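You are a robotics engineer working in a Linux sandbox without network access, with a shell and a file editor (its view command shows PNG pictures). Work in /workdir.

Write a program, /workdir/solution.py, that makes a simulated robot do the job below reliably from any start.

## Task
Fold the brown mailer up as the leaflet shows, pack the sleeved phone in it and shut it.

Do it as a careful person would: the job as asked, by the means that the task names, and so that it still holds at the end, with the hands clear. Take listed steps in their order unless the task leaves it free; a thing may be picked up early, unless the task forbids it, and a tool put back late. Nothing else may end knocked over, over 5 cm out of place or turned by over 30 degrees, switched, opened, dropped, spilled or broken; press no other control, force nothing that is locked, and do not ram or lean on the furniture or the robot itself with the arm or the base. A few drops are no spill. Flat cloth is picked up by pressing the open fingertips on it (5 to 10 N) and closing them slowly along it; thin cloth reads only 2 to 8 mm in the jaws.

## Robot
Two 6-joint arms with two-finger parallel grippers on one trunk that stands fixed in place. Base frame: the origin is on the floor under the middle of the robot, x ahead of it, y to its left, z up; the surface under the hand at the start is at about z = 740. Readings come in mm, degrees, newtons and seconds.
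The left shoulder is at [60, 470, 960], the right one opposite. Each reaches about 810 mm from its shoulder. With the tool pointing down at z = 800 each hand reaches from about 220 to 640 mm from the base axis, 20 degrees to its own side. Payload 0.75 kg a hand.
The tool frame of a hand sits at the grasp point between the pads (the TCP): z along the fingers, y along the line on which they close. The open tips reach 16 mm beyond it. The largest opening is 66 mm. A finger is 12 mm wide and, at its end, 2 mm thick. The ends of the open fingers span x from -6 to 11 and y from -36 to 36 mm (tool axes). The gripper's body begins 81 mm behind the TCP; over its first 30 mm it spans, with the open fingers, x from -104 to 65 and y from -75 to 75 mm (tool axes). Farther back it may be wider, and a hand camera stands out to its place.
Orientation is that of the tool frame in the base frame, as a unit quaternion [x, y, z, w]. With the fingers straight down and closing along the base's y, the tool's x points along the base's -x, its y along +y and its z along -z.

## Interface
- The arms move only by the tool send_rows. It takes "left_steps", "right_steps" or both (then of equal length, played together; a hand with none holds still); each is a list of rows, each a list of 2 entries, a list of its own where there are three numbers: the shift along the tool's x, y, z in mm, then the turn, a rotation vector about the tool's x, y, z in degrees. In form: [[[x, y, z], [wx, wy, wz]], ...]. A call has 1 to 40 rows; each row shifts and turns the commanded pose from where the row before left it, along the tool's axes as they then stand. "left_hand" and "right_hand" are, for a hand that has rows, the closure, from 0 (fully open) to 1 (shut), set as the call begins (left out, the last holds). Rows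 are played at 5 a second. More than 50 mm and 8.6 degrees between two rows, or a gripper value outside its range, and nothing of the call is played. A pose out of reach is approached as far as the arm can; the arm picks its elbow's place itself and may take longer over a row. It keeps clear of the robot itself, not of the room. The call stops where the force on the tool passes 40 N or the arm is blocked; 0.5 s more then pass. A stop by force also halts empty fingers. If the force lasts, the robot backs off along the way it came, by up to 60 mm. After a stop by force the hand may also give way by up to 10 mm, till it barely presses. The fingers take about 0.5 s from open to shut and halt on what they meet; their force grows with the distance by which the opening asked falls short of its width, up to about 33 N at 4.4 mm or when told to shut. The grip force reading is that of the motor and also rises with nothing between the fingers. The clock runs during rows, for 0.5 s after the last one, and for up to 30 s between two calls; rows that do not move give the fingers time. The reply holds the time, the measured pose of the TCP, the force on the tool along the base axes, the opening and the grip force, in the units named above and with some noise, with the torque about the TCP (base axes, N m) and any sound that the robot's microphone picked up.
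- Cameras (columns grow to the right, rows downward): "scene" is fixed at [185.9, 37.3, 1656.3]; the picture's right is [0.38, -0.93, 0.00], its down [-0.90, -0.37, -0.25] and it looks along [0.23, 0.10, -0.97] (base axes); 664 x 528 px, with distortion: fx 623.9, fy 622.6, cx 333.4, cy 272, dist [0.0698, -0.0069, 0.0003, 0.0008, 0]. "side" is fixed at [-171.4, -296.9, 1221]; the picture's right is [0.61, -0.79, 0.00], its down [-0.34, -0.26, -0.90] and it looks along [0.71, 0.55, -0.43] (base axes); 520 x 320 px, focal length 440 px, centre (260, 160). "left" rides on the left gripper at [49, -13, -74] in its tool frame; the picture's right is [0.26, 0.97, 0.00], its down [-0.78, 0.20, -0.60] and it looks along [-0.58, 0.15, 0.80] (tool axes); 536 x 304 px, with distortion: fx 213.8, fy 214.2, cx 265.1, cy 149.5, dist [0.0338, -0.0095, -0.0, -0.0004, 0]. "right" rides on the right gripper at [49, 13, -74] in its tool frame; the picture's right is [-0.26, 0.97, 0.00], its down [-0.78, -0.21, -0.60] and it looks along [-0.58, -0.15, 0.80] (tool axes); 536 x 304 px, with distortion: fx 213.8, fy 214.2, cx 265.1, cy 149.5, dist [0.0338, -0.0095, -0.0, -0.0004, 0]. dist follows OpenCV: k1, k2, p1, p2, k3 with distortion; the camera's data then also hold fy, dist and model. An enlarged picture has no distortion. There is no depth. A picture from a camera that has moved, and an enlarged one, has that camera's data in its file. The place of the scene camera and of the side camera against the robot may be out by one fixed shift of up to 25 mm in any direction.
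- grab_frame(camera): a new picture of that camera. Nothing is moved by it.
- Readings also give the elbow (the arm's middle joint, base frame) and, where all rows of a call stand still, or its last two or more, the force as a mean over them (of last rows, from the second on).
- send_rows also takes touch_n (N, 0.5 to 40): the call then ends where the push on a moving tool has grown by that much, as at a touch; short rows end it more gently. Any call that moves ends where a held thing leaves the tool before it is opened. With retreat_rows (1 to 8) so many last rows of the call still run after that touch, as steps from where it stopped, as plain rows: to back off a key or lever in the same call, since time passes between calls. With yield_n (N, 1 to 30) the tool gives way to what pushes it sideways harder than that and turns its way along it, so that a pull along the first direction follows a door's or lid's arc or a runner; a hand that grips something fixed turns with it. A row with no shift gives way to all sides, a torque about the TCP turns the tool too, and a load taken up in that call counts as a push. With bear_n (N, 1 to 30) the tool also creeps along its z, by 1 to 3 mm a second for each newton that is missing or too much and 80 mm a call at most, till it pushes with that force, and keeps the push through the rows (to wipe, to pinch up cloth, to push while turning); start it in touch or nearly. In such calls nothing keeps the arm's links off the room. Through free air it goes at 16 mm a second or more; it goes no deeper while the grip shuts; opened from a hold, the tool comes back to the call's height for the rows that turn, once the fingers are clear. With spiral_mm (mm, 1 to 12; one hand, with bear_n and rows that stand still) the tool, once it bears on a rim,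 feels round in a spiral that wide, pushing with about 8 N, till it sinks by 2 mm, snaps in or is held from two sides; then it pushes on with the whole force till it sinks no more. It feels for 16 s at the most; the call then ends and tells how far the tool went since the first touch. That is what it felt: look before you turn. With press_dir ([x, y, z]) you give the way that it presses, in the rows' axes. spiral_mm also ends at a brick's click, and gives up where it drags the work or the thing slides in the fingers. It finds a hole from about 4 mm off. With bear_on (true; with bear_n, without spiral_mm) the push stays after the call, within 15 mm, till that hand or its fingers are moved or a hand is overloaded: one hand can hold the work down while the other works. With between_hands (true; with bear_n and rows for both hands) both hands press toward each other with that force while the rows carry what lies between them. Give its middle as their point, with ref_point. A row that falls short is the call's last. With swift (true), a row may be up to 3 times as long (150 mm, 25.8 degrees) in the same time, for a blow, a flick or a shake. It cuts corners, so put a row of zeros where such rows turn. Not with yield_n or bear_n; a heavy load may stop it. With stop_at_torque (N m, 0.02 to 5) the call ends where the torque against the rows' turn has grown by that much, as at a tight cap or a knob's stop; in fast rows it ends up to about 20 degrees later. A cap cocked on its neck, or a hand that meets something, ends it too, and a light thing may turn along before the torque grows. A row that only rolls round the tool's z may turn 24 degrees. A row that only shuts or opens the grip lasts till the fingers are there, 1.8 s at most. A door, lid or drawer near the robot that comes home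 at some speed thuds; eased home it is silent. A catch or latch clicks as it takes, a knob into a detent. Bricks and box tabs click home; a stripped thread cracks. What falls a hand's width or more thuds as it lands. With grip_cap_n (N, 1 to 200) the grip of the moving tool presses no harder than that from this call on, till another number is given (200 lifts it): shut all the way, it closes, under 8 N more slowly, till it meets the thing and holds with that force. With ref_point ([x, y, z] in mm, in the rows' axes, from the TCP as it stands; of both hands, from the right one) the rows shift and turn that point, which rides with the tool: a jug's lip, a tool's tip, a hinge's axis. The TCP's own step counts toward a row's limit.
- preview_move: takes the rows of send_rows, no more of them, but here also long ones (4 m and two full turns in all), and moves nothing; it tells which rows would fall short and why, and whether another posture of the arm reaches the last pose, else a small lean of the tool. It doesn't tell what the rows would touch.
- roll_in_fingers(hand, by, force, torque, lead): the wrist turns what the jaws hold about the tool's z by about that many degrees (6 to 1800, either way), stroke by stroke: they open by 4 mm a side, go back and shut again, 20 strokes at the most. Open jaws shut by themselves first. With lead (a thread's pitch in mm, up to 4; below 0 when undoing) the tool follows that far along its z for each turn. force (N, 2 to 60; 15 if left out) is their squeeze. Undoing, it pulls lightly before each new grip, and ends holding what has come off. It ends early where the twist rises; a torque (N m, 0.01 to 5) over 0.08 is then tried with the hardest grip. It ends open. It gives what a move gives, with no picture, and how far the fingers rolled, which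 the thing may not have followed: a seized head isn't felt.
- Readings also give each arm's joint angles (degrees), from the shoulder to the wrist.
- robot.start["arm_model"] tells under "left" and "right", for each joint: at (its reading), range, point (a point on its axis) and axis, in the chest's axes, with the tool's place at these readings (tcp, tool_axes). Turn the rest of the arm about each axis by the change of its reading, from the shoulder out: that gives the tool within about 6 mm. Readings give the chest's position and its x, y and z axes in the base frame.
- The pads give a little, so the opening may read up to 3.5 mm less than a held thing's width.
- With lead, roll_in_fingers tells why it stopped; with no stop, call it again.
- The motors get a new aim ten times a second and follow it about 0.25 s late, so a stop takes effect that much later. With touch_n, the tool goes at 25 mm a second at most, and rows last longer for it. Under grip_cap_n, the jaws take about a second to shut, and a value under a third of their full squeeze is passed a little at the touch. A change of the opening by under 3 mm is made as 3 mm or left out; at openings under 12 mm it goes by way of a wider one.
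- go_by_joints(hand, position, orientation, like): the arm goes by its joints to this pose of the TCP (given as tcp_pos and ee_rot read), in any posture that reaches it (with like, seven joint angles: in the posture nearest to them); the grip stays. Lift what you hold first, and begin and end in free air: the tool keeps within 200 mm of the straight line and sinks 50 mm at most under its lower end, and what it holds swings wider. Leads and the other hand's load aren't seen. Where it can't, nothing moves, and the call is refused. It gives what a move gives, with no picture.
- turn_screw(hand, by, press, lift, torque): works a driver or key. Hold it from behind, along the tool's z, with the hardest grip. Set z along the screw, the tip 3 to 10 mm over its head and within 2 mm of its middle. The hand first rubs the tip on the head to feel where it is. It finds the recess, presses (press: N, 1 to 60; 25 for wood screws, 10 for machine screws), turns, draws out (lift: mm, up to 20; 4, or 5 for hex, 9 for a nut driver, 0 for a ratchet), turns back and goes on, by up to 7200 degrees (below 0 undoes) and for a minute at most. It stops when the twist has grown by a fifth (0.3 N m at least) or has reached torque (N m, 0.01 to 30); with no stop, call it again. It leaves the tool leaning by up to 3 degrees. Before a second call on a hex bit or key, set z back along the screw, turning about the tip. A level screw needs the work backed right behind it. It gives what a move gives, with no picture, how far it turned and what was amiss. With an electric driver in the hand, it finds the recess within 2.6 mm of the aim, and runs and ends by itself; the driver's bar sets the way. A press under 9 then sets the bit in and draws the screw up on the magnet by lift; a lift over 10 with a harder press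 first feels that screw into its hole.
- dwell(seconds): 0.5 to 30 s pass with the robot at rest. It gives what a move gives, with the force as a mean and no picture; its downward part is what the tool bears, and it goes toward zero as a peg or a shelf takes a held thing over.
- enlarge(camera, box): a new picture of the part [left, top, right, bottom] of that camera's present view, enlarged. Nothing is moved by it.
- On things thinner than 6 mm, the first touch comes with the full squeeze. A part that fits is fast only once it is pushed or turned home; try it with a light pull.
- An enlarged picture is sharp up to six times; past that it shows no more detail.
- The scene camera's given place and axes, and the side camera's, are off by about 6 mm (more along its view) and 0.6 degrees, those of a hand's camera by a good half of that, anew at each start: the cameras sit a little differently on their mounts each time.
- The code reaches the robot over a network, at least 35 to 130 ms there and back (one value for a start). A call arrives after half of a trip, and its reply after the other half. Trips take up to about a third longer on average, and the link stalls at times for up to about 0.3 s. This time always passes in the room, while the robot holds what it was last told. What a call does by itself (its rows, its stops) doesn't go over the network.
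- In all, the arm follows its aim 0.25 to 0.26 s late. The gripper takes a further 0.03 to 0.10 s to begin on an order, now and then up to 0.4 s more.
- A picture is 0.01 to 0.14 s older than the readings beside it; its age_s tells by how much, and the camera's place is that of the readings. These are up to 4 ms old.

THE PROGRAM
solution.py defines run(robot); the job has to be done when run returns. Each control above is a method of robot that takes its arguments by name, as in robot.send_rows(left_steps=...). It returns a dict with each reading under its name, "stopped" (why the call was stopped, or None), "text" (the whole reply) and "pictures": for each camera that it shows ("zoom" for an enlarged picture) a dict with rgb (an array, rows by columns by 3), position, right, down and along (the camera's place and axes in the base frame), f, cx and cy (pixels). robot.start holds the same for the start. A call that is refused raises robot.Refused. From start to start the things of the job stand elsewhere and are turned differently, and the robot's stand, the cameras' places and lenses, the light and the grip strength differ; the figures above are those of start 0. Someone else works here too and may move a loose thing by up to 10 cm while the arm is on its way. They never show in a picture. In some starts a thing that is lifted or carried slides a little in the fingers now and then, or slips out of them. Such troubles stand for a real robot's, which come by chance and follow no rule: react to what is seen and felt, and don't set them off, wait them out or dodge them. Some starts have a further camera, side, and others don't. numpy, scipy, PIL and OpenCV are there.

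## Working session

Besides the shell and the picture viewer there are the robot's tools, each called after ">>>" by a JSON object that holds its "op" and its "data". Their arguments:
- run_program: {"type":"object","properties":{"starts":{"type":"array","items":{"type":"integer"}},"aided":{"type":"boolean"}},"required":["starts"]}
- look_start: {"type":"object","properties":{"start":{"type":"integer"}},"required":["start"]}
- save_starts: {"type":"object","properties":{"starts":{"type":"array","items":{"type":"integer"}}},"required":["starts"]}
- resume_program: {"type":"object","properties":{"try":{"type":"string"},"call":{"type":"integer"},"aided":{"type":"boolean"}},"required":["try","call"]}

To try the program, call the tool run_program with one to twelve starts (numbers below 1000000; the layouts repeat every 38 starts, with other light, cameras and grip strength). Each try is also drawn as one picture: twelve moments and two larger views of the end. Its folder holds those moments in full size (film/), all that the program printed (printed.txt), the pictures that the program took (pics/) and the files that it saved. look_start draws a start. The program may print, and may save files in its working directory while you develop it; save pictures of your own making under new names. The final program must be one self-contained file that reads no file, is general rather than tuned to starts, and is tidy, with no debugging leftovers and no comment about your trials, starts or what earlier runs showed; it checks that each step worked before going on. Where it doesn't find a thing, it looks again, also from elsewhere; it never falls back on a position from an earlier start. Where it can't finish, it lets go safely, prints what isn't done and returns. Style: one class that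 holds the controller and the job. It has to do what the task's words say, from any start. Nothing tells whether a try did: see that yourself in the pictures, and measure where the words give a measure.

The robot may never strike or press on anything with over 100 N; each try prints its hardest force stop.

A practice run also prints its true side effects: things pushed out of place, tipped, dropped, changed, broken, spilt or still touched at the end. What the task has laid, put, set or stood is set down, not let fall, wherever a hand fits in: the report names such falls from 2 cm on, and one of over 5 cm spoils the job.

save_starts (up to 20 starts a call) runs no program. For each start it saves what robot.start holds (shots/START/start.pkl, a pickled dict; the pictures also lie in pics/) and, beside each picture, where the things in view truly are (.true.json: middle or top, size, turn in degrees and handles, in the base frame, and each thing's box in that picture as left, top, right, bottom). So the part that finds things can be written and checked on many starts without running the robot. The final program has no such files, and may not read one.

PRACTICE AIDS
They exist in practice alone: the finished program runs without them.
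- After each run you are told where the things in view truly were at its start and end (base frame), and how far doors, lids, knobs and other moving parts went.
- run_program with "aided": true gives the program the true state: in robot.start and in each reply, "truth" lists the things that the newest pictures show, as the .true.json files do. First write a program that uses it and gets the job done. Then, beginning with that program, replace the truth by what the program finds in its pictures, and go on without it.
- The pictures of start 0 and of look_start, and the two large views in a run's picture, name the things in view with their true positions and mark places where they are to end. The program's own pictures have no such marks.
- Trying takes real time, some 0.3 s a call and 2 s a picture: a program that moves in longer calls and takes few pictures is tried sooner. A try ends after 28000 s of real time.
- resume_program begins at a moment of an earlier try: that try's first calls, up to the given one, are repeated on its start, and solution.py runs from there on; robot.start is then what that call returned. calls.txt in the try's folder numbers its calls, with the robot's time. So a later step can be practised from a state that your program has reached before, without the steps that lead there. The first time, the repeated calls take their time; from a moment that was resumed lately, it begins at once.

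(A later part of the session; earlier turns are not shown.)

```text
truly, parts that move: brown mailer left back ear turns from 90 (shut) to 0 (open) degrees: 0 at the start, -34 to 149.2 on the way, 89.5 at the end; brown mailer back wall turns from 90 (shut) to 0 (open) degrees: -0 at the start, -0 to 149.5 on the way, 91.3 at the end; brown mailer left lid wing turns from 90 (shut) to 0 (open) degrees: 0 at the start, 0 to 166.1 on the way, 95.9 at the end; brown mailer left outer wall turns from 90 (shut) to 0 (open) degrees: 0 at the start, -0.3 to 90.6 on the way, 89.4 at the end; brown mailer lid turns from 90 (shut) to 0 (open) degrees: -0 at the start, -3.7 to 91.2 on the way, 91.2 at the end; brown mailer left wall top turns from 90 (shut) to 0 (open) degrees: 0 at the start, -0.4 to 99.1 on the way, 93.6 at the end; brown mailer left inner wall turns from 90 (shut) to 0 (open) degrees: 0 at the start, 0 to 110.2 on the way, 85.5 at the end; brown mailer left front ear turns from 90 (shut) to 0 (open) degrees: -0 at the start, -47.3 to 153.5 on the way, 89.4 at the end
lay the blank ready: once more
lay the blank ready: once more
lay the blank ready: once more
The phone is packed and the mailer is shut.

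start 308: the program ran to its end; ended at 2002 s after 1018 calls; force stops 0; side effects: none; picture: runs/131_start308/film.png
truly, at the start (base frame, mm): brown mailer middle [408.0, 108.0, 741.0], turned 33.0 degrees; sleeved phone middle [437.0, -149.0, 756.0], turned -139.0 degrees; brown mailer inside top [405.0, 111.0, 743.0], turned 33.0 degrees; brown mailer right lid wing middle [406.0, 290.0, 741.0], turned to 0.0 degrees (shut 90.0, open 0.0); brown mailer lid middle [325.0, 234.0, 741.0], turned to -0.0 degrees (shut 90.0, open 0.0); brown mailer back wall middle [366.0, 172.0, 741.0], turned to -0.0 degrees (shut 90.0, open 0.0); brown mailer right back ear middle [461.0, 232.0, 741.0], turned to 0.0 degrees (shut 90.0, open 0.0); brown mailer tuck flap middle [286.0, 294.0, 741.0], turned to -0.0 degrees (shut 90.0, open 0.0); brown mailer right outer wall middle [505.0, 171.0, 741.0], turned to 0.0 degrees (shut 90.0, open 0.0); brown mailer left front ear middle [354.0, -17.0, 741.0], turned to -0.0 degrees (shut 90.0, open 0.0); brown mailer left inner wall middle [268.0, 16.0, 741.0], turned to 0.0 degrees (shut 90.0, open 0.0); brown mailer left lid wing middle [242.0, 183.0, 741.0], turned to 0.0 degrees (shut 90.0, open 0.0); brown mailer left wall top middle [289.0, 30.0, 741.0], turned to 0.0 degrees (shut 90.0, open 0.0); brown mailer right wall top middle [526.0, 185.0, 741.0], turned to 0.0 degrees (shut 90.0, open 0.0); brown mailer left outer wall middle [311.0, 44.0, 741.0], turned to 0.0 degrees (shut 90.0, open 0.0); brown mailer left back ear middle [272.0, 109.0, 741.0], turned to 0.0 degrees (shut 90.0, open 0.0)
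truly, at the end (base frame, mm): brown mailer middle [367.0, 124.0, 741.0], turned -90.0 degrees; sleeved phone middle [375.0, 123.0, 755.0], turned 178.0 degrees; brown mailer inside top [371.0, 125.0, 743.0], turned -90.0 degrees; brown mailer left wall top middle [367.0, 215.0, 786.0], turned to 93.7 degrees (shut 90.0, open 0.0); brown mailer left front ear middle [335.0, 214.0, 763.0], turned to 89.4 degrees (shut 90.0, open 0.0); brown mailer left outer wall middle [367.0, 218.0, 764.0], turned to 89.4 degrees (shut 90.0, open 0.0); brown mailer left lid wing middle [366.0, 206.0, 768.0], turned to 93.3 degrees (shut 90.0, open 0.0); brown mailer left inner wall middle [367.0, 211.0, 764.0], turned to 85.4 degrees (shut 90.0, open 0.0); brown mailer left back ear middle [397.0, 215.0, 762.0], turned to 89.5 degrees (shut 90.0, open 0.0); brown mailer front wall middle [313.0, 124.0, 764.0], turned to 89.3 degrees (shut 90.0, open 0.0); brown mailer tuck flap middle [316.0, 124.0, 763.0], turned to 88.0 degrees (shut 90.0, open 0.0); brown mailer lid middle [368.0, 124.0, 784.0], turned to 91.4 degrees (shut 90.0, open 0.0); brown mailer back wall middle [421.0, 125.0, 764.0], turned to 91.2 degrees (shut 90.0, open 0.0); blue parts tray middle [439.0, -148.0, 745.0], turned -139.0 degrees; brown mailer right wall top middle [368.0, 34.0, 786.0], turned to 94.1 degrees (shut 90.0, open 0.0); brown mailer right front ear middle [337.0, 34.0, 763.0], turned to 89.4 degrees (shut 90.0, open 0.0)
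truly, parts that move: brown mailer right lid wing turns from 90 (shut) to 0 (open) degrees: 0 at the start, 0 to 163.6 on the way, 93.5 at the end; brown mailer lid turns from 90 (shut) to 0 (open) degrees: -0 at the start, -3.5 to 91.4 on the way, 91.4 at the end; brown mailer back wall turns from 90 (shut) to 0 (open) degrees: -0 at the start, -0.1 to 151.2 on the way, 91.2 at the end; brown mailer right back ear turns from 90 (shut) to 0 (open) degrees: 0 at the start, -40.7 to 145.7 on the way, 89.5 at the end; brown mailer tuck flap turns from 90 (shut) to 0 (open) degrees: -0 at the start, -0.1 to 112.4 on the way, 88 at the end; brown mailer right outer wall turns from 90 (shut) to 0 (open) degrees: 0 at the start, -0.3 to 90.6 on the way, 89.4 at the end; brown mailer left front ear turns from 90 (shut) to 0 (open) degrees: -0 at the start, -27.9 to 153.2 on the way, 89.4 at the end; brown mailer left inner wall turns from 90 (shut) to 0 (open) degrees: 0 at the start, 0 to 109.7 on the way, 85.4 at the end
lay the blank ready: once more
The phone is packed and the mailer is shut.

start 309: the program ran to its end; ended at 2137 s after 1047 calls; force stops 0; side effects: none; picture: runs/131_start309/film.png
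truly, at the start (base frame, mm): brown mailer middle [272.0, 241.0, 741.0], turned -84.0 degrees; sleeved phone middle [383.0, -57.0, 756.0], turned -80.0 degrees; brown mailer inside top [276.0, 241.0, 743.0], turned -84.0 degrees; brown mailer right inner wall middle [291.0, 74.0, 741.0], turned to 0.0 degrees (shut 90.0, open 0.0); brown mailer right wall top middle [288.0, 100.0, 741.0], turned to 0.0 degrees (shut 90.0, open 0.0); brown mailer right outer wall middle [285.0, 125.0, 741.0], turned to 0.0 degrees (shut 90.0, open 0.0); blue parts tray middle [383.0, -57.0, 745.0], turned -80.0 degrees; brown mailer right front ear middle [210.0, 120.0, 741.0], turned to -0.0 degrees (shut 90.0, open 0.0); brown mailer right back ear middle [360.0, 136.0, 741.0], turned to 0.0 degrees (shut 90.0, open 0.0); brown mailer right lid wing middle [436.0, 160.0, 741.0], turned to 0.0 degrees (shut 90.0, open 0.0); brown mailer front wall middle [197.0, 232.0, 741.0], turned to 0.0 degrees (shut 90.0, open 0.0); brown mailer left back ear middle [335.0, 361.0, 741.0], turned to 0.0 degrees (shut 90.0, open 0.0); brown mailer back wall middle [349.0, 249.0, 741.0], turned to -0.0 degrees (shut 90.0, open 0.0); brown mailer left lid wing middle [414.0, 355.0, 741.0], turned to 0.0 degrees (shut 90.0, open 0.0); brown mailer left inner wall middle [254.0, 407.0, 741.0], turned to 0.0 degrees (shut 90.0, open 0.0); brown mailer left wall top middle [257.0, 382.0, 741.0], turned to 0.0 degrees (shut 90.0, open 0.0)
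truly, at the end (base frame, mm): brown mailer middle [383.0, 181.0, 741.0], turned -89.0 degrees; sleeved phone middle [390.0, 179.0, 755.0], turned -1.0 degrees; brown mailer inside top [387.0, 181.0, 743.0], turned -89.0 degrees; brown mailer left wall top middle [381.0, 271.0, 786.0], turned to 93.4 degrees (shut 90.0, open 0.0); brown mailer left front ear middle [350.0, 270.0, 763.0], turned to 89.4 degrees (shut 90.0, open 0.0); brown mailer left lid wing middle [381.0, 261.0, 768.0], turned to 94.8 degrees (shut 90.0, open 0.0); brown mailer left outer wall middle [381.0, 274.0, 764.0], turned to 89.4 degrees (shut 90.0, open 0.0); brown mailer left inner wall middle [381.0, 267.0, 764.0], turned to 85.7 degrees (shut 90.0, open 0.0); brown mailer front wall middle [328.0, 180.0, 764.0], turned to 89.4 degrees (shut 90.0, open 0.0); brown mailer tuck flap middle [331.0, 180.0, 763.0], turned to 87.9 degrees (shut 90.0, open 0.0); brown mailer lid middle [383.0, 181.0, 784.0], turned to 91.5 degrees (shut 90.0, open 0.0); brown mailer left back ear middle [412.0, 271.0, 762.0], turned to 89.5 degrees (shut 90.0, open 0.0); brown mailer back wall middle [436.0, 181.0, 764.0], turned to 91.0 degrees (shut 90.0, open 0.0); brown mailer right wall top middle [384.0, 90.0, 786.0], turned to 94.1 degrees (shut 90.0, open 0.0); brown mailer right front ear middle [353.0, 90.0, 763.0], turned to 89.4 degrees (shut 90.0, open 0.0); brown mailer right lid wing middle [383.0, 98.0, 768.0], turned to 89.0 degrees (shut 90.0, open 0.0)
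truly, parts that move: brown mailer right inner wall turns from 90 (shut) to 0 (open) degrees: 0 at the start, -0.6 to 109.2 on the way, 85 at the end; brown mailer right wall top turns from 90 (shut) to 0 (open) degrees: 0 at the start, -0.5 to 99.5 on the way, 94.1 at the end; brown mailer right outer wall turns from 90 (shut) to 0 (open) degrees: 0 at the start, -0.3 to 90.6 on the way, 89.4 at the end; brown mailer right front ear turns from 90 (shut) to 0 (open) degrees: -0 at the start, -40.5 to 147.8 on the way, 89.4 at the end; brown mailer right back ear turns from 90 (shut) to 0 (open) degrees: 0 at the start, -34.4 to 146.3 on the way, 89.5 at the end; brown mailer right lid wing turns from 90 (shut) to 0 (open) degrees: 0 at the start, 0 to 163.1 on the way, 89 at the end; brown mailer front wall turns from 90 (shut) to 0 (open) degrees: 0 at the start, 0 to 149.4 on the way, 89.4 at the end; brown mailer left back ear turns from 90 (shut) to 0 (open) degrees: 0 at the start, -34.4 to 148.6 on the way, 89.5 at the end
lay the blank ready: once more
lay the blank ready: once more
The phone is packed and the mailer is shut.

start 310: the program ran to its end; ended at 2067 s after 1065 calls; force stops 0; side effects: none; picture: runs/131_start310/film.png
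truly, at the start (base frame, mm): brown mailer middle [427.0, 266.0, 741.0], turned -113.0 degrees; sleeved phone middle [364.0, -76.0, 756.0], turned -37.0 degrees; brown mailer inside top [431.0, 265.0, 743.0], turned -113.0 degrees; brown mailer left front ear middle [402.0, 400.0, 741.0], turned to -0.0 degrees (shut 90.0, open 0.0); blue parts tray middle [364.0, -76.0, 745.0], turned -37.0 degrees; brown mailer left inner wall middle [493.0, 420.0, 741.0], turned to 0.0 degrees (shut 90.0, open 0.0); brown mailer left wall top middle [483.0, 397.0, 741.0], turned to 0.0 degrees (shut 90.0, open 0.0); brown mailer left outer wall middle [473.0, 373.0, 741.0], turned to 0.0 degrees (shut 90.0, open 0.0); brown mailer right inner wall middle [362.0, 112.0, 741.0], turned to 0.0 degrees (shut 90.0, open 0.0); brown mailer front wall middle [357.0, 296.0, 741.0], turned to 0.0 degrees (shut 90.0, open 0.0); brown mailer right wall top middle [372.0, 136.0, 741.0], turned to 0.0 degrees (shut 90.0, open 0.0); brown mailer left back ear middle [541.0, 341.0, 741.0], turned to 0.0 degrees (shut 90.0, open 0.0); brown mailer right outer wall middle [382.0, 160.0, 741.0], turned to 0.0 degrees (shut 90.0, open 0.0); brown mailer right front ear middle [314.0, 192.0, 741.0], turned to -0.0 degrees (shut 90.0, open 0.0); brown mailer right back ear middle [452.0, 133.0, 741.0], turned to 0.0 degrees (shut 90.0, open 0.0); brown mailer back wall middle [498.0, 236.0, 741.0], turned to -0.0 degrees (shut 90.0, open 0.0)
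truly, at the end (base frame, mm): brown mailer middle [366.0, 194.0, 741.0], turned -88.0 degrees; sleeved phone middle [374.0, 194.0, 755.0], turned 2.0 degrees; brown mailer inside top [370.0, 194.0, 743.0], turned -88.0 degrees; brown mailer left wall top middle [363.0, 284.0, 786.0], turned to 93.3 degrees (shut 90.0, open 0.0); brown mailer left front ear middle [332.0, 283.0, 763.0], turned to 89.4 degrees (shut 90.0, open 0.0); brown mailer left lid wing middle [363.0, 275.0, 768.0], turned to 91.7 degrees (shut 90.0, open 0.0); brown mailer left outer wall middle [363.0, 287.0, 764.0], turned to 89.4 degrees (shut 90.0, open 0.0); brown mailer left inner wall middle [363.0, 280.0, 764.0], turned to 85.8 degrees (shut 90.0, open 0.0); brown mailer front wall middle [311.0, 192.0, 764.0], turned to 89.3 degrees (shut 90.0, open 0.0); brown mailer tuck flap middle [314.0, 192.0, 763.0], turned to 87.9 degrees (shut 90.0, open 0.0); brown mailer lid middle [366.0, 194.0, 784.0], turned to 91.5 degrees (shut 90.0, open 0.0); brown mailer left back ear middle [393.0, 285.0, 762.0], turned to 89.5 degrees (shut 90.0, open 0.0); brown mailer back wall middle [419.0, 195.0, 764.0], turned to 91.0 degrees (shut 90.0, open 0.0); brown mailer right wall top middle [368.0, 103.0, 786.0], turned to 93.9 degrees (shut 90.0, open 0.0); brown mailer right front ear middle [337.0, 103.0, 763.0], turned to 89.4 degrees (shut 90.0, open 0.0); brown mailer right lid wing middle [368.0, 114.0, 768.0], turned to 97.9 degrees (shut 90.0, open 0.0)
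truly, parts that move: brown mailer left front ear turns from 90 (shut) to 0 (open) degrees: -0 at the start, -45.2 to 151.9 on the way, 89.4 at the end; brown mailer left inner wall turns from 90 (shut) to 0 (open) degrees: 0 at the start, 0 to 109.2 on the way, 85.8 at the end; brown mailer left wall top turns from 90 (shut) to 0 (open) degrees: 0 at the start, -0.3 to 98.6 on the way, 93.3 at the end; brown mailer left outer wall turns from 90 (shut) to 0 (open) degrees: 0 at the start, -0.3 to 90.6 on the way, 89.4 at the end; brown mailer right inner wall turns from 90 (shut) to 0 (open) degrees: 0 at the start, -0.3 to 108.4 on the way, 85.2 at the end; brown mailer front wall turns from 90 (shut) to 0 (open) degrees: 0 at the start, 0 to 150.6 on the way, 89.3 at the end; brown mailer right wall top turns from 90 (shut) to 0 (open) degrees: 0 at the start, -0.4 to 98.8 on the way, 93.9 at the end; brown mailer left back ear turns from 90 (shut) to 0 (open) degrees: 0 at the start, -41.1 to 147.7 on the way, 89.5 at the end
lay the blank ready: once more
lay the blank ready: once more
lift the tuck flap: once more
The phone is packed and the mailer is shut.

start 311: the program ran to its end; ended at 2061 s after 1045 calls; force stops 0; side effects: none; picture: runs/131_start311/film.png
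truly, at the start (base frame, mm): brown mailer middle [423.0, 119.0, 741.0], turned -81.0 degrees; sleeved phone middle [518.0, -166.0, 756.0], turned -71.0 degrees; brown mailer inside top [427.0, 119.0, 743.0], turned -81.0 degrees; brown mailer right front ear middle [366.0, -4.0, 741.0], turned to -0.0 degrees (shut 90.0, open 0.0); brown mailer right inner wall middle [448.0, -47.0, 741.0], turned to 0.0 degrees (shut 90.0, open 0.0); brown mailer right wall top middle [444.0, -21.0, 741.0], turned to 0.0 degrees (shut 90.0, open 0.0); brown mailer right outer wall middle [441.0, 4.0, 741.0], turned to 0.0 degrees (shut 90.0, open 0.0); blue parts tray middle [518.0, -166.0, 745.0], turned -71.0 degrees; brown mailer front wall middle [348.0, 108.0, 741.0], turned to 0.0 degrees (shut 90.0, open 0.0); brown mailer left front ear middle [332.0, 219.0, 741.0], turned to -0.0 degrees (shut 90.0, open 0.0); brown mailer right back ear middle [515.0, 18.0, 741.0], turned to 0.0 degrees (shut 90.0, open 0.0); brown mailer left outer wall middle [406.0, 234.0, 741.0], turned to 0.0 degrees (shut 90.0, open 0.0); brown mailer left wall top middle [402.0, 259.0, 741.0], turned to 0.0 degrees (shut 90.0, open 0.0); brown mailer left inner wall middle [399.0, 284.0, 741.0], turned to 0.0 degrees (shut 90.0, open 0.0); brown mailer back wall middle [499.0, 130.0, 741.0], turned to -0.0 degrees (shut 90.0, open 0.0); brown mailer left back ear middle [481.0, 242.0, 741.0], turned to 0.0 degrees (shut 90.0, open 0.0)
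truly, at the end (base frame, mm): brown mailer middle [364.0, 86.0, 741.0], turned -90.0 degrees; sleeved phone middle [372.0, 88.0, 755.0], turned -1.0 degrees; brown mailer inside top [368.0, 86.0, 743.0], turned -90.0 degrees; brown mailer left wall top middle [364.0, 177.0, 786.0], turned to 93.7 degrees (shut 90.0, open 0.0); brown mailer left front ear middle [333.0, 177.0, 763.0], turned to 89.4 degrees (shut 90.0, open 0.0); brown mailer left outer wall middle [364.0, 180.0, 764.0], turned to 89.4 degrees (shut 90.0, open 0.0); brown mailer left lid wing middle [364.0, 168.0, 768.0], turned to 90.5 degrees (shut 90.0, open 0.0); brown mailer left inner wall middle [364.0, 173.0, 764.0], turned to 85.4 degrees (shut 90.0, open 0.0); brown mailer left back ear middle [395.0, 176.0, 762.0], turned to 89.5 degrees (shut 90.0, open 0.0); brown mailer front wall middle [309.0, 87.0, 764.0], turned to 89.3 degrees (shut 90.0, open 0.0); brown mailer tuck flap middle [313.0, 86.0, 763.0], turned to 87.9 degrees (shut 90.0, open 0.0); brown mailer lid middle [365.0, 86.0, 784.0], turned to 91.5 degrees (shut 90.0, open 0.0); brown mailer back wall middle [417.0, 86.0, 764.0], turned to 91.0 degrees (shut 90.0, open 0.0); brown mailer right wall top middle [363.0, -4.0, 786.0], turned to 94.6 degrees (shut 90.0, open 0.0); brown mailer right lid wing middle [363.0, 6.0, 768.0], turned to 97.6 degrees (shut 90.0, open 0.0); brown mailer right front ear middle [332.0, -4.0, 763.0], turned to 89.4 degrees (shut 90.0, open 0.0)
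truly, parts that move: brown mailer right front ear turns from 90 (shut) to 0 (open) degrees: -0 at the start, -53.7 to 149.1 on the way, 89.4 at the end; brown mailer right inner wall turns from 90 (shut) to 0 (open) degrees: 0 at the start, 0 to 108.6 on the way, 84.5 at the end; brown mailer right wall top turns from 90 (shut) to 0 (open) degrees: 0 at the start, -0.5 to 99.2 on the way, 94.6 at the end; brown mailer right outer wall turns from 90 (shut) to 0 (open) degrees: 0 at the start, -0.3 to 90.6 on the way, 89.4 at the end; brown mailer front wall turns from 90 (shut) to 0 (open) degrees: 0 at the start, 0 to 152.9 on the way, 89.3 at the end; brown mailer left front ear turns from 90 (shut) to 0 (open) degrees: -0 at the start, -53.7 to 150.8 on the way, 89.4 at the end; brown mailer right back ear turns from 90 (shut) to 0 (open) degrees: 0 at the start, -32.8 to 151.3 on the way, 89.5 at the end; brown mailer left outer wall turns from 90 (shut) to 0 (open) degrees: 0 at the start, -0.4 to 90.6 on the way, 89.4 at the end
lay the blank ready: once more
lift the tuck flap: once more
The phone is packed and the mailer is shut.

start 312: the program ran to its end; ended at 2079 s after 1078 calls; force stops 1, the hardest at 40 N; side effects: none; picture: runs/131_start312/film.png
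truly, at the start (base frame, mm): brown mailer middle [363.0, 251.0, 741.0], turned -60.0 degrees; sleeved phone middle [363.0, -80.0, 756.0], turned -118.0 degrees; brown mailer inside top [366.0, 253.0, 743.0], turned -60.0 degrees; brown mailer left lid wing middle [448.0, 412.0, 741.0], turned to 0.0 degrees (shut 90.0, open 0.0); brown mailer left back ear middle [372.0, 386.0, 741.0], turned to 0.0 degrees (shut 90.0, open 0.0); brown mailer lid middle [494.0, 326.0, 741.0], turned to -0.0 degrees (shut 90.0, open 0.0); brown mailer back wall middle [429.0, 289.0, 741.0], turned to -0.0 degrees (shut 90.0, open 0.0); brown mailer tuck flap middle [556.0, 361.0, 741.0], turned to -0.0 degrees (shut 90.0, open 0.0); brown mailer left outer wall middle [305.0, 352.0, 741.0], turned to 0.0 degrees (shut 90.0, open 0.0); brown mailer left wall top middle [292.0, 374.0, 741.0], turned to 0.0 degrees (shut 90.0, open 0.0); brown mailer left inner wall middle [280.0, 396.0, 741.0], turned to 0.0 degrees (shut 90.0, open 0.0); blue parts tray middle [363.0, -80.0, 745.0], turned -118.0 degrees; brown mailer right lid wing middle [544.0, 242.0, 741.0], turned to 0.0 degrees (shut 90.0, open 0.0); brown mailer left front ear middle [241.0, 312.0, 741.0], turned to -0.0 degrees (shut 90.0, open 0.0); brown mailer right back ear middle [484.0, 190.0, 741.0], turned to 0.0 degrees (shut 90.0, open 0.0); brown mailer right front ear middle [353.0, 115.0, 741.0], turned to -0.0 degrees (shut 90.0, open 0.0)
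truly, at the end (base frame, mm): brown mailer middle [370.0, 180.0, 741.0], turned -89.0 degrees; sleeved phone middle [375.0, 179.0, 755.0], turned 177.0 degrees; brown mailer inside top [374.0, 180.0, 743.0], turned -89.0 degrees; brown mailer left wall top middle [369.0, 270.0, 786.0], turned to 93.9 degrees (shut 90.0, open 0.0); brown mailer left front ear middle [337.0, 270.0, 763.0], turned to 89.4 degrees (shut 90.0, open 0.0); brown mailer left lid wing middle [368.0, 262.0, 768.0], turned to 89.9 degrees (shut 90.0, open 0.0); brown mailer left outer wall middle [368.0, 274.0, 764.0], turned to 89.4 degrees (shut 90.0, open 0.0); brown mailer left inner wall middle [369.0, 266.0, 764.0], turned to 85.2 degrees (shut 90.0, open 0.0); brown mailer front wall middle [315.0, 179.0, 764.0], turned to 89.3 degrees (shut 90.0, open 0.0); brown mailer tuck flap middle [319.0, 179.0, 763.0], turned to 87.9 degrees (shut 90.0, open 0.0); brown mailer lid middle [370.0, 180.0, 784.0], turned to 91.5 degrees (shut 90.0, open 0.0); brown mailer left back ear middle [399.0, 271.0, 762.0], turned to 89.5 degrees (shut 90.0, open 0.0); brown mailer back wall middle [423.0, 181.0, 764.0], turned to 91.0 degrees (shut 90.0, open 0.0); brown mailer right wall top middle [371.0, 90.0, 786.0], turned to 94.6 degrees (shut 90.0, open 0.0); brown mailer right front ear middle [340.0, 90.0, 763.0], turned to 89.4 degrees (shut 90.0, open 0.0); brown mailer right lid wing middle [370.0, 98.0, 768.0], turned to 91.0 degrees (shut 90.0, open 0.0)
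truly, parts that move: brown mailer left lid wing turns from 90 (shut) to 0 (open) degrees: 0 at the start, 0 to 167.4 on the way, 89.9 at the end; brown mailer left back ear turns from 90 (shut) to 0 (open) degrees: 0 at the start, -44 to 149.9 on the way, 89.5 at the end; brown mailer lid turns from 90 (shut) to 0 (open) degrees: -0 at the start, -3.5 to 91.5 on the way, 91.5 at the end; brown mailer back wall turns from 90 (shut) to 0 (open) degrees: -0 at the start, -0.2 to 152 on the way, 91 at the end; brown mailer tuck flap turns from 90 (shut) to 0 (open) degrees: -0 at the start, -0.2 to 108.3 on the way, 87.9 at the end; brown mailer left outer wall turns from 90 (shut) to 0 (open) degrees: 0 at the start, -0.2 to 90.6 on the way, 89.4 at the end; brown mailer left wall top turns from 90 (shut) to 0 (open) degrees: 0 at the start, -0.4 to 99.1 on the way, 93.9 at the end; brown mailer left inner wall turns from 90 (shut) to 0 (open) degrees: 0 at the start, 0 to 107.6 on the way, 85.2 at the end
lay the blank ready: once more
lay the blank ready: once more
lift the front wall: stopped in row 6 (right hand): the force on the tool passed its limit at 40 N (the readings are from after the stop); the commanded pose is now the measured one
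lift the front wall: once more
The phone is packed and the mailer is shut.

start 313: the program ran to its end; ended at 2178 s after 1111 calls; force stops 0; side effects: none; picture: runs/131_start313/film.png
truly, at the start (base frame, mm): brown mailer middle [490.0, 187.0, 741.0], turned -11.0 degrees; sleeved phone middle [485.0, -127.0, 756.0], turned 99.0 degrees; brown mailer inside top [490.0, 191.0, 743.0], turned -11.0 degrees; brown mailer left wall top middle [351.0, 215.0, 741.0], turned to 0.0 degrees (shut 90.0, open 0.0); brown mailer left inner wall middle [326.0, 220.0, 741.0], turned to 0.0 degrees (shut 90.0, open 0.0); brown mailer left outer wall middle [376.0, 210.0, 741.0], turned to 0.0 degrees (shut 90.0, open 0.0); brown mailer left back ear middle [394.0, 283.0, 741.0], turned to 0.0 degrees (shut 90.0, open 0.0); brown mailer left front ear middle [364.0, 135.0, 741.0], turned to -0.0 degrees (shut 90.0, open 0.0); brown mailer left lid wing middle [424.0, 357.0, 741.0], turned to 0.0 degrees (shut 90.0, open 0.0); brown mailer back wall middle [505.0, 262.0, 741.0], turned to -0.0 degrees (shut 90.0, open 0.0); brown mailer front wall middle [475.0, 112.0, 741.0], turned to 0.0 degrees (shut 90.0, open 0.0); blue parts tray middle [485.0, -127.0, 745.0], turned 99.0 degrees; brown mailer lid middle [520.0, 335.0, 741.0], turned to -0.0 degrees (shut 90.0, open 0.0); brown mailer tuck flap middle [534.0, 405.0, 741.0], turned to -0.0 degrees (shut 90.0, open 0.0); brown mailer right outer wall middle [603.0, 164.0, 741.0], turned to 0.0 degrees (shut 90.0, open 0.0); brown mailer right back ear middle [615.0, 238.0, 741.0], turned to 0.0 degrees (shut 90.0, open 0.0)
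truly, at the end (base frame, mm): brown mailer middle [370.0, 108.0, 741.0], turned -88.0 degrees; sleeved phone middle [376.0, 111.0, 755.0], turned -179.0 degrees; brown mailer inside top [374.0, 108.0, 743.0], turned -88.0 degrees; brown mailer left wall top middle [367.0, 198.0, 786.0], turned to 92.9 degrees (shut 90.0, open 0.0); brown mailer left front ear middle [336.0, 197.0, 763.0], turned to 89.4 degrees (shut 90.0, open 0.0); brown mailer left outer wall middle [367.0, 202.0, 764.0], turned to 89.4 degrees (shut 90.0, open 0.0); brown mailer left lid wing middle [367.0, 189.0, 768.0], turned to 92.5 degrees (shut 90.0, open 0.0); brown mailer left inner wall middle [368.0, 195.0, 764.0], turned to 86.2 degrees (shut 90.0, open 0.0); brown mailer left back ear middle [398.0, 199.0, 762.0], turned to 89.5 degrees (shut 90.0, open 0.0); brown mailer front wall middle [316.0, 107.0, 764.0], turned to 89.3 degrees (shut 90.0, open 0.0); brown mailer tuck flap middle [319.0, 106.0, 763.0], turned to 87.9 degrees (shut 90.0, open 0.0); brown mailer lid middle [371.0, 108.0, 784.0], turned to 91.5 degrees (shut 90.0, open 0.0); brown mailer back wall middle [424.0, 110.0, 764.0], turned to 91.0 degrees (shut 90.0, open 0.0); brown mailer right wall top middle [373.0, 18.0, 786.0], turned to 94.0 degrees (shut 90.0, open 0.0); brown mailer right lid wing middle [372.0, 27.0, 768.0], turned to 92.7 degrees (shut 90.0, open 0.0); brown mailer right front ear middle [342.0, 17.0, 763.0], turned to 89.4 degrees (shut 90.0, open 0.0)
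truly, parts that move: brown mailer left wall top turns from 90 (shut) to 0 (open) degrees: 0 at the start, -2.1 to 98.6 on the way, 92.9 at the end; brown mailer left inner wall turns from 90 (shut) to 0 (open) degrees: 0 at the start, 0 to 110.2 on the way, 86.2 at the end; brown mailer left outer wall turns from 90 (shut) to 0 (open) degrees: 0 at the start, -0.6 to 90.6 on the way, 89.4 at the end; brown mailer left back ear turns from 90 (shut) to 0 (open) degrees: 0 at the start, -46.1 to 148.7 on the way, 89.5 at the end; brown mailer left front ear turns from 90 (shut) to 0 (open) degrees: -0 at the start, -24.1 to 148.5 on the way, 89.4 at the end; brown mailer left lid wing turns from 90 (shut) to 0 (open) degrees: 0 at the start, 0 to 161.4 on the way, 92.5 at the end; brown mailer back wall turns from 90 (shut) to 0 (open) degrees: -0 at the start, -0.1 to 152.6 on the way, 91 at the end; brown mailer front wall turns from 90 (shut) to 0 (open) degrees: 0 at the start, -0.4 to 144.5 on the way, 89.3 at the end
lay the blank ready: once more
lay the blank ready: once more
lift the right side flap: once more
lift the left side flap: once more
The phone is packed and the mailer is shut.

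start 314: the program ran to its end; ended at 2747 s after 1394 calls; force stops 1, the hardest at 40 N; side effects: rb tray was pushed out of place; picture: runs/131_start314/film.png
truly, at the start (base frame, mm): brown mailer middle [381.0, 214.0, 741.0], turned 151.0 degrees; sleeved phone middle [416.0, -163.0, 756.0], turned -21.0 degrees; brown mailer inside top [379.0, 210.0, 743.0], turned 151.0 degrees; brown mailer tuck flap middle [273.0, 19.0, 741.0], turned to -0.0 degrees (shut 90.0, open 0.0); brown mailer lid middle [307.0, 82.0, 741.0], turned to -0.0 degrees (shut 90.0, open 0.0); brown mailer left lid wing middle [392.0, 32.0, 741.0], turned to 0.0 degrees (shut 90.0, open 0.0); brown mailer front wall middle [418.0, 281.0, 741.0], turned to 0.0 degrees (shut 90.0, open 0.0); brown mailer right front ear middle [319.0, 335.0, 741.0], turned to -0.0 degrees (shut 90.0, open 0.0); brown mailer right lid wing middle [221.0, 127.0, 741.0], turned to 0.0 degrees (shut 90.0, open 0.0); blue parts tray middle [416.0, -163.0, 745.0], turned -21.0 degrees; brown mailer right outer wall middle [280.0, 270.0, 741.0], turned to 0.0 degrees (shut 90.0, open 0.0); brown mailer right wall top middle [257.0, 283.0, 741.0], turned to 0.0 degrees (shut 90.0, open 0.0); brown mailer back wall middle [344.0, 147.0, 741.0], turned to -0.0 degrees (shut 90.0, open 0.0); brown mailer right inner wall middle [235.0, 295.0, 741.0], turned to 0.0 degrees (shut 90.0, open 0.0); brown mailer left back ear middle [443.0, 93.0, 741.0], turned to 0.0 degrees (shut 90.0, open 0.0); brown mailer left front ear middle [516.0, 225.0, 741.0], turned to -0.0 degrees (shut 90.0, open 0.0)
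truly, at the end (base frame, mm): brown mailer middle [352.0, -75.0, 742.0], turned -75.0 degrees; sleeved phone middle [401.0, -337.0, 756.0], turned -21.0 degrees; brown mailer inside top [356.0, -74.0, 743.0], turned -75.0 degrees; brown mailer right front ear middle [345.0, -170.0, 763.0], turned to 89.4 degrees (shut 90.0, open 0.0); brown mailer right wall top middle [375.0, -162.0, 786.0], turned to 94.9 degrees (shut 90.0, open 0.0); brown mailer right lid wing middle [428.0, -156.0, 841.0], turned to 1.3 degrees (shut 90.0, open 0.0); blue parts tray middle [401.0, -337.0, 745.0], turned -21.0 degrees; brown mailer right outer wall middle [376.0, -166.0, 764.0], turned to 89.4 degrees (shut 90.0, open 0.0); brown mailer right inner wall middle [374.0, -159.0, 764.0], turned to 84.1 degrees (shut 90.0, open 0.0); brown mailer tuck flap middle [399.0, -63.0, 909.0], turned to 15.7 degrees (shut 90.0, open 0.0); brown mailer front wall middle [299.0, -89.0, 764.0], turned to 88.7 degrees (shut 90.0, open 0.0); brown mailer right back ear middle [405.0, -154.0, 763.0], turned to 89.4 degrees (shut 90.0, open 0.0); brown mailer lid middle [404.0, -61.0, 839.0], turned to 0.5 degrees (shut 90.0, open 0.0); brown mailer left inner wall middle [320.0, 47.0, 781.0], turned to 6.0 degrees (shut 90.0, open 0.0); brown mailer left lid wing middle [380.0, 33.0, 841.0], turned to -0.7 degrees (shut 90.0, open 0.0); brown mailer left wall top middle [318.0, 56.0, 757.0], turned to 89.5 degrees (shut 90.0, open 0.0)
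truly, parts that move: brown mailer tuck flap turns from 90 (shut) to 0 (open) degrees: -0 at the start, -0 to 33.4 on the way, 15.7 at the end; brown mailer lid turns from 90 (shut) to 0 (open) degrees: -0 at the start, -1.6 to 13.3 on the way, 0.5 at the end; brown mailer left lid wing turns from 90 (shut) to 0 (open) degrees: 0 at the start, -1.8 to 0.4 on the way, -0.7 at the end; brown mailer front wall turns from 90 (shut) to 0 (open) degrees: 0 at the start, 0 to 144.4 on the way, 88.7 at the end; brown mailer right front ear turns from 90 (shut) to 0 (open) degrees: -0 at the start, -23.4 to 149.2 on the way, 89.4 at the end; brown mailer right lid wing turns from 90 (shut) to 0 (open) degrees: 0 at the start, -1.8 to 4.2 on the way, 1.3 at the end; brown mailer right outer wall turns from 90 (shut) to 0 (open) degrees: 0 at the start, -0.2 to 90.6 on the way, 89.4 at the end; brown mailer right wall top turns from 90 (shut) to 0 (open) degrees: 0 at the start, -0.7 to 98.2 on the way, 94.9 at the end
lay the blank ready: once more
lay the blank ready: once more
lay the blank ready: once more
latch the left side wall: once more
latch the left side wall: stopped in row 3 (left hand): the force on the tool passed its limit at 40 N (the readings are from after the stop); the commanded pose is now the measured one
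latch the left side wall: once more
latch the left side wall: the double wall did not close
latch the left side wall: once more
latch the left side wall: a joint of the left arm would pass its range
latch the left side wall: once more
latch the left side wall: left hand out of reach, approached as far as the arm can
latch the left side wall: once more
latch the left side wall: a joint of the left arm would pass its range
latch the left side wall: once more
latch the left side wall: a joint of the left arm would pass its range
latch the left side wall: once more
latch the left side wall: left hand out of reach, approached as far as the arm can
Gave up: could not latch the left side wall. Not done: latch the side walls, pack the phone, shut the lid, put the tray back, see that the lid stays shut.

start 334: the program ran to its end; ended at 2099 s after 1048 calls; force stops 0; side effects: none; picture: runs/131_start334/film.png
truly, at the start (base frame, mm): brown mailer middle [432.0, 128.0, 741.0], turned -49.0 degrees; sleeved phone middle [473.0, -127.0, 756.0], turned -89.0 degrees; brown mailer inside top [435.0, 131.0, 743.0], turned -49.0 degrees; blue parts tray middle [473.0, -127.0, 745.0], turned -89.0 degrees; brown mailer right front ear middle [449.0, -6.0, 741.0], turned to -0.0 degrees (shut 90.0, open 0.0); brown mailer left outer wall middle [357.0, 216.0, 741.0], turned to 0.0 degrees (shut 90.0, open 0.0); brown mailer left wall top middle [340.0, 236.0, 741.0], turned to 0.0 degrees (shut 90.0, open 0.0); brown mailer left inner wall middle [323.0, 255.0, 741.0], turned to 0.0 degrees (shut 90.0, open 0.0); brown mailer left back ear middle [416.0, 263.0, 741.0], turned to 0.0 degrees (shut 90.0, open 0.0); brown mailer left front ear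 middle [301.0, 165.0, 741.0], turned to -0.0 degrees (shut 90.0, open 0.0); brown mailer front wall middle [374.0, 79.0, 741.0], turned to 0.0 degrees (shut 90.0, open 0.0); brown mailer back wall middle [490.0, 178.0, 741.0], turned to -0.0 degrees (shut 90.0, open 0.0); brown mailer right outer wall middle [508.0, 40.0, 741.0], turned to 0.0 degrees (shut 90.0, open 0.0); brown mailer right wall top middle [524.0, 21.0, 741.0], turned to 0.0 degrees (shut 90.0, open 0.0); brown mailer left lid wing middle [485.0, 302.0, 741.0], turned to 0.0 degrees (shut 90.0, open 0.0); brown mailer right inner wall middle [541.0, 1.0, 741.0], turned to 0.0 degrees (shut 90.0, open 0.0)
truly, at the end (base frame, mm): brown mailer middle [366.0, 99.0, 741.0], turned -88.0 degrees; sleeved phone middle [372.0, 99.0, 755.0], turned 3.0 degrees; brown mailer inside top [370.0, 99.0, 743.0], turned -88.0 degrees; brown mailer left wall top middle [362.0, 189.0, 786.0], turned to 93.5 degrees (shut 90.0, open 0.0); brown mailer left front ear middle [331.0, 188.0, 763.0], turned to 89.4 degrees (shut 90.0, open 0.0); brown mailer left outer wall middle [362.0, 192.0, 764.0], turned to 89.4 degrees (shut 90.0, open 0.0); brown mailer left lid wing middle [362.0, 181.0, 768.0], turned to 89.1 degrees (shut 90.0, open 0.0); brown mailer left inner wall middle [362.0, 185.0, 764.0], turned to 85.6 degrees (shut 90.0, open 0.0); brown mailer left back ear middle [393.0, 190.0, 762.0], turned to 89.5 degrees (shut 90.0, open 0.0); brown mailer front wall middle [312.0, 96.0, 764.0], turned to 89.3 degrees (shut 90.0, open 0.0); brown mailer tuck flap middle [315.0, 96.0, 763.0], turned to 87.9 degrees (shut 90.0, open 0.0); brown mailer lid middle [367.0, 99.0, 784.0], turned to 91.5 degrees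 (shut 90.0, open 0.0); brown mailer back wall middle [420.0, 101.0, 764.0], turned to 91.0 degrees (shut 90.0, open 0.0); blue parts tray middle [472.0, -122.0, 745.0], turned -89.0 degrees; brown mailer right wall top middle [370.0, 9.0, 786.0], turned to 94.6 degrees (shut 90.0, open 0.0); brown mailer right lid wing middle [369.0, 18.0, 768.0], turned to 95.1 degrees (shut 90.0, open 0.0)
truly, parts that move: brown mailer right front ear turns from 90 (shut) to 0 (open) degrees: -0 at the start, -33.9 to 148.8 on the way, 89.4 at the end; brown mailer left outer wall turns from 90 (shut) to 0 (open) degrees: 0 at the start, -0.3 to 90.6 on the way, 89.4 at the end; brown mailer left wall top turns from 90 (shut) to 0 (open) degrees: 0 at the start, -1 to 98.6 on the way, 93.5 at the end; brown mailer left inner wall turns from 90 (shut) to 0 (open) degrees: 0 at the start, 0 to 108.3 on the way, 85.6 at the end; brown mailer left back ear turns from 90 (shut) to 0 (open) degrees: 0 at the start, -33.6 to 147.8 on the way, 89.5 at the end; brown mailer left front ear turns from 90 (shut) to 0 (open) degrees: -0 at the start, -33.9 to 149.8 on the way, 89.4 at the end; brown mailer front wall turns from 90 (shut) to 0 (open) degrees: 0 at the start, 0 to 147.9 on the way, 89.3 at the end; brown mailer back wall turns from 90 (shut) to 0 (open) degrees: -0 at the start, -0.1 to 149.4 on the way, 91 at the end
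lay the blank ready: once more
lift the right side flap: once more
The phone is packed and the mailer is shut.

start 340: the program ran to its end; ended at 2132 s after 1042 calls; force stops 0; side effects: none; picture: runs/131_start340/film.png
truly, at the start (base frame, mm): brown mailer middle [328.0, 244.0, 741.0], turned 37.0 degrees; sleeved phone middle [376.0, -67.0, 756.0], turned -67.0 degrees; brown mailer inside top [326.0, 247.0, 743.0], turned 37.0 degrees; brown mailer left front ear middle [284.0, 115.0, 741.0], turned to -0.0 degrees (shut 90.0, open 0.0); blue parts tray middle [376.0, -67.0, 745.0], turned -67.0 degrees; brown mailer left inner wall middle [195.0, 142.0, 741.0], turned to 0.0 degrees (shut 90.0, open 0.0); brown mailer left wall top middle [215.0, 157.0, 741.0], turned to 0.0 degrees (shut 90.0, open 0.0); brown mailer left outer wall middle [236.0, 173.0, 741.0], turned to -0.0 degrees (shut 90.0, open 0.0); brown mailer front wall middle [374.0, 183.0, 741.0], turned to 0.0 degrees (shut 90.0, open 0.0); brown mailer left back ear middle [192.0, 235.0, 741.0], turned to 0.0 degrees (shut 90.0, open 0.0); brown mailer back wall middle [281.0, 305.0, 741.0], turned to -0.0 degrees (shut 90.0, open 0.0); brown mailer right back ear middle [372.0, 372.0, 741.0], turned to 0.0 degrees (shut 90.0, open 0.0); brown mailer right outer wall middle [420.0, 314.0, 741.0], turned to -0.0 degrees (shut 90.0, open 0.0); brown mailer lid middle [236.0, 364.0, 741.0], turned to -0.0 degrees (shut 90.0, open 0.0); brown mailer right lid wing middle [312.0, 425.0, 741.0], turned to 0.0 degrees (shut 90.0, open 0.0); brown mailer right wall top middle [441.0, 330.0, 741.0], turned to 0.0 degrees (shut 90.0, open 0.0)
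truly, at the end (base frame, mm): brown mailer middle [367.0, 183.0, 741.0], turned -87.0 degrees; sleeved phone middle [374.0, 185.0, 755.0], turned 2.0 degrees; brown mailer inside top [371.0, 184.0, 743.0], turned -87.0 degrees; brown mailer left wall top middle [362.0, 274.0, 786.0], turned to 93.4 degrees (shut 90.0, open 0.0); brown mailer left front ear middle [331.0, 272.0, 763.0], turned to 89.4 degrees (shut 90.0, open 0.0); brown mailer left lid wing middle [362.0, 265.0, 768.0], turned to 89.7 degrees (shut 90.0, open 0.0); brown mailer left outer wall middle [362.0, 277.0, 764.0], turned to 89.4 degrees (shut 90.0, open 0.0); brown mailer left inner wall middle [362.0, 270.0, 764.0], turned to 85.7 degrees (shut 90.0, open 0.0); brown mailer front wall middle [313.0, 181.0, 764.0], turned to 89.3 degrees (shut 90.0, open 0.0); brown mailer tuck flap middle [316.0, 181.0, 763.0], turned to 88.0 degrees (shut 90.0, open 0.0); brown mailer lid middle [367.0, 183.0, 784.0], turned to 91.4 degrees (shut 90.0, open 0.0); brown mailer left back ear middle [392.0, 275.0, 762.0], turned to 89.5 degrees (shut 90.0, open 0.0); brown mailer back wall middle [420.0, 186.0, 764.0], turned to 91.2 degrees (shut 90.0, open 0.0); brown mailer right wall top middle [371.0, 93.0, 786.0], turned to 94.6 degrees (shut 90.0, open 0.0); brown mailer right front ear middle [340.0, 92.0, 763.0], turned to 89.4 degrees (shut 90.0, open 0.0); brown mailer right lid wing middle [370.0, 103.0, 768.0], turned to 94.2 degrees (shut 90.0, open 0.0)
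truly, parts that move: brown mailer left front ear turns from 90 (shut) to 0 (open) degrees: -0 at the start, -52.6 to 150.1 on the way, 89.4 at the end; brown mailer left inner wall turns from 90 (shut) to 0 (open) degrees: 0 at the start, 0 to 110.3 on the way, 85.7 at the end; brown mailer left wall top turns from 90 (shut) to 0 (open) degrees: 0 at the start, -0.5 to 99.1 on the way, 93.4 at the end; brown mailer left outer wall turns from 90 (shut) to 0 (open) degrees: -0 at the start, -0.3 to 90.6 on the way, 89.4 at the end; brown mailer front wall turns from 90 (shut) to 0 (open) degrees: 0 at the start, -0.2 to 152.6 on the way, 89.3 at the end; brown mailer left back ear turns from 90 (shut) to 0 (open) degrees: 0 at the start, -37.3 to 145.8 on the way, 89.5 at the end; brown mailer back wall turns from 90 (shut) to 0 (open) degrees: -0 at the start, -0.1 to 150.3 on the way, 91.2 at the end; brown mailer right back ear turns from 90 (shut) to 0 (open) degrees: 0 at the start, -37.3 to 151.9 on the way, 89.5 at the end
lay the blank ready: once more
lay the blank ready: once more
The phone is packed and the mailer is shut.
```

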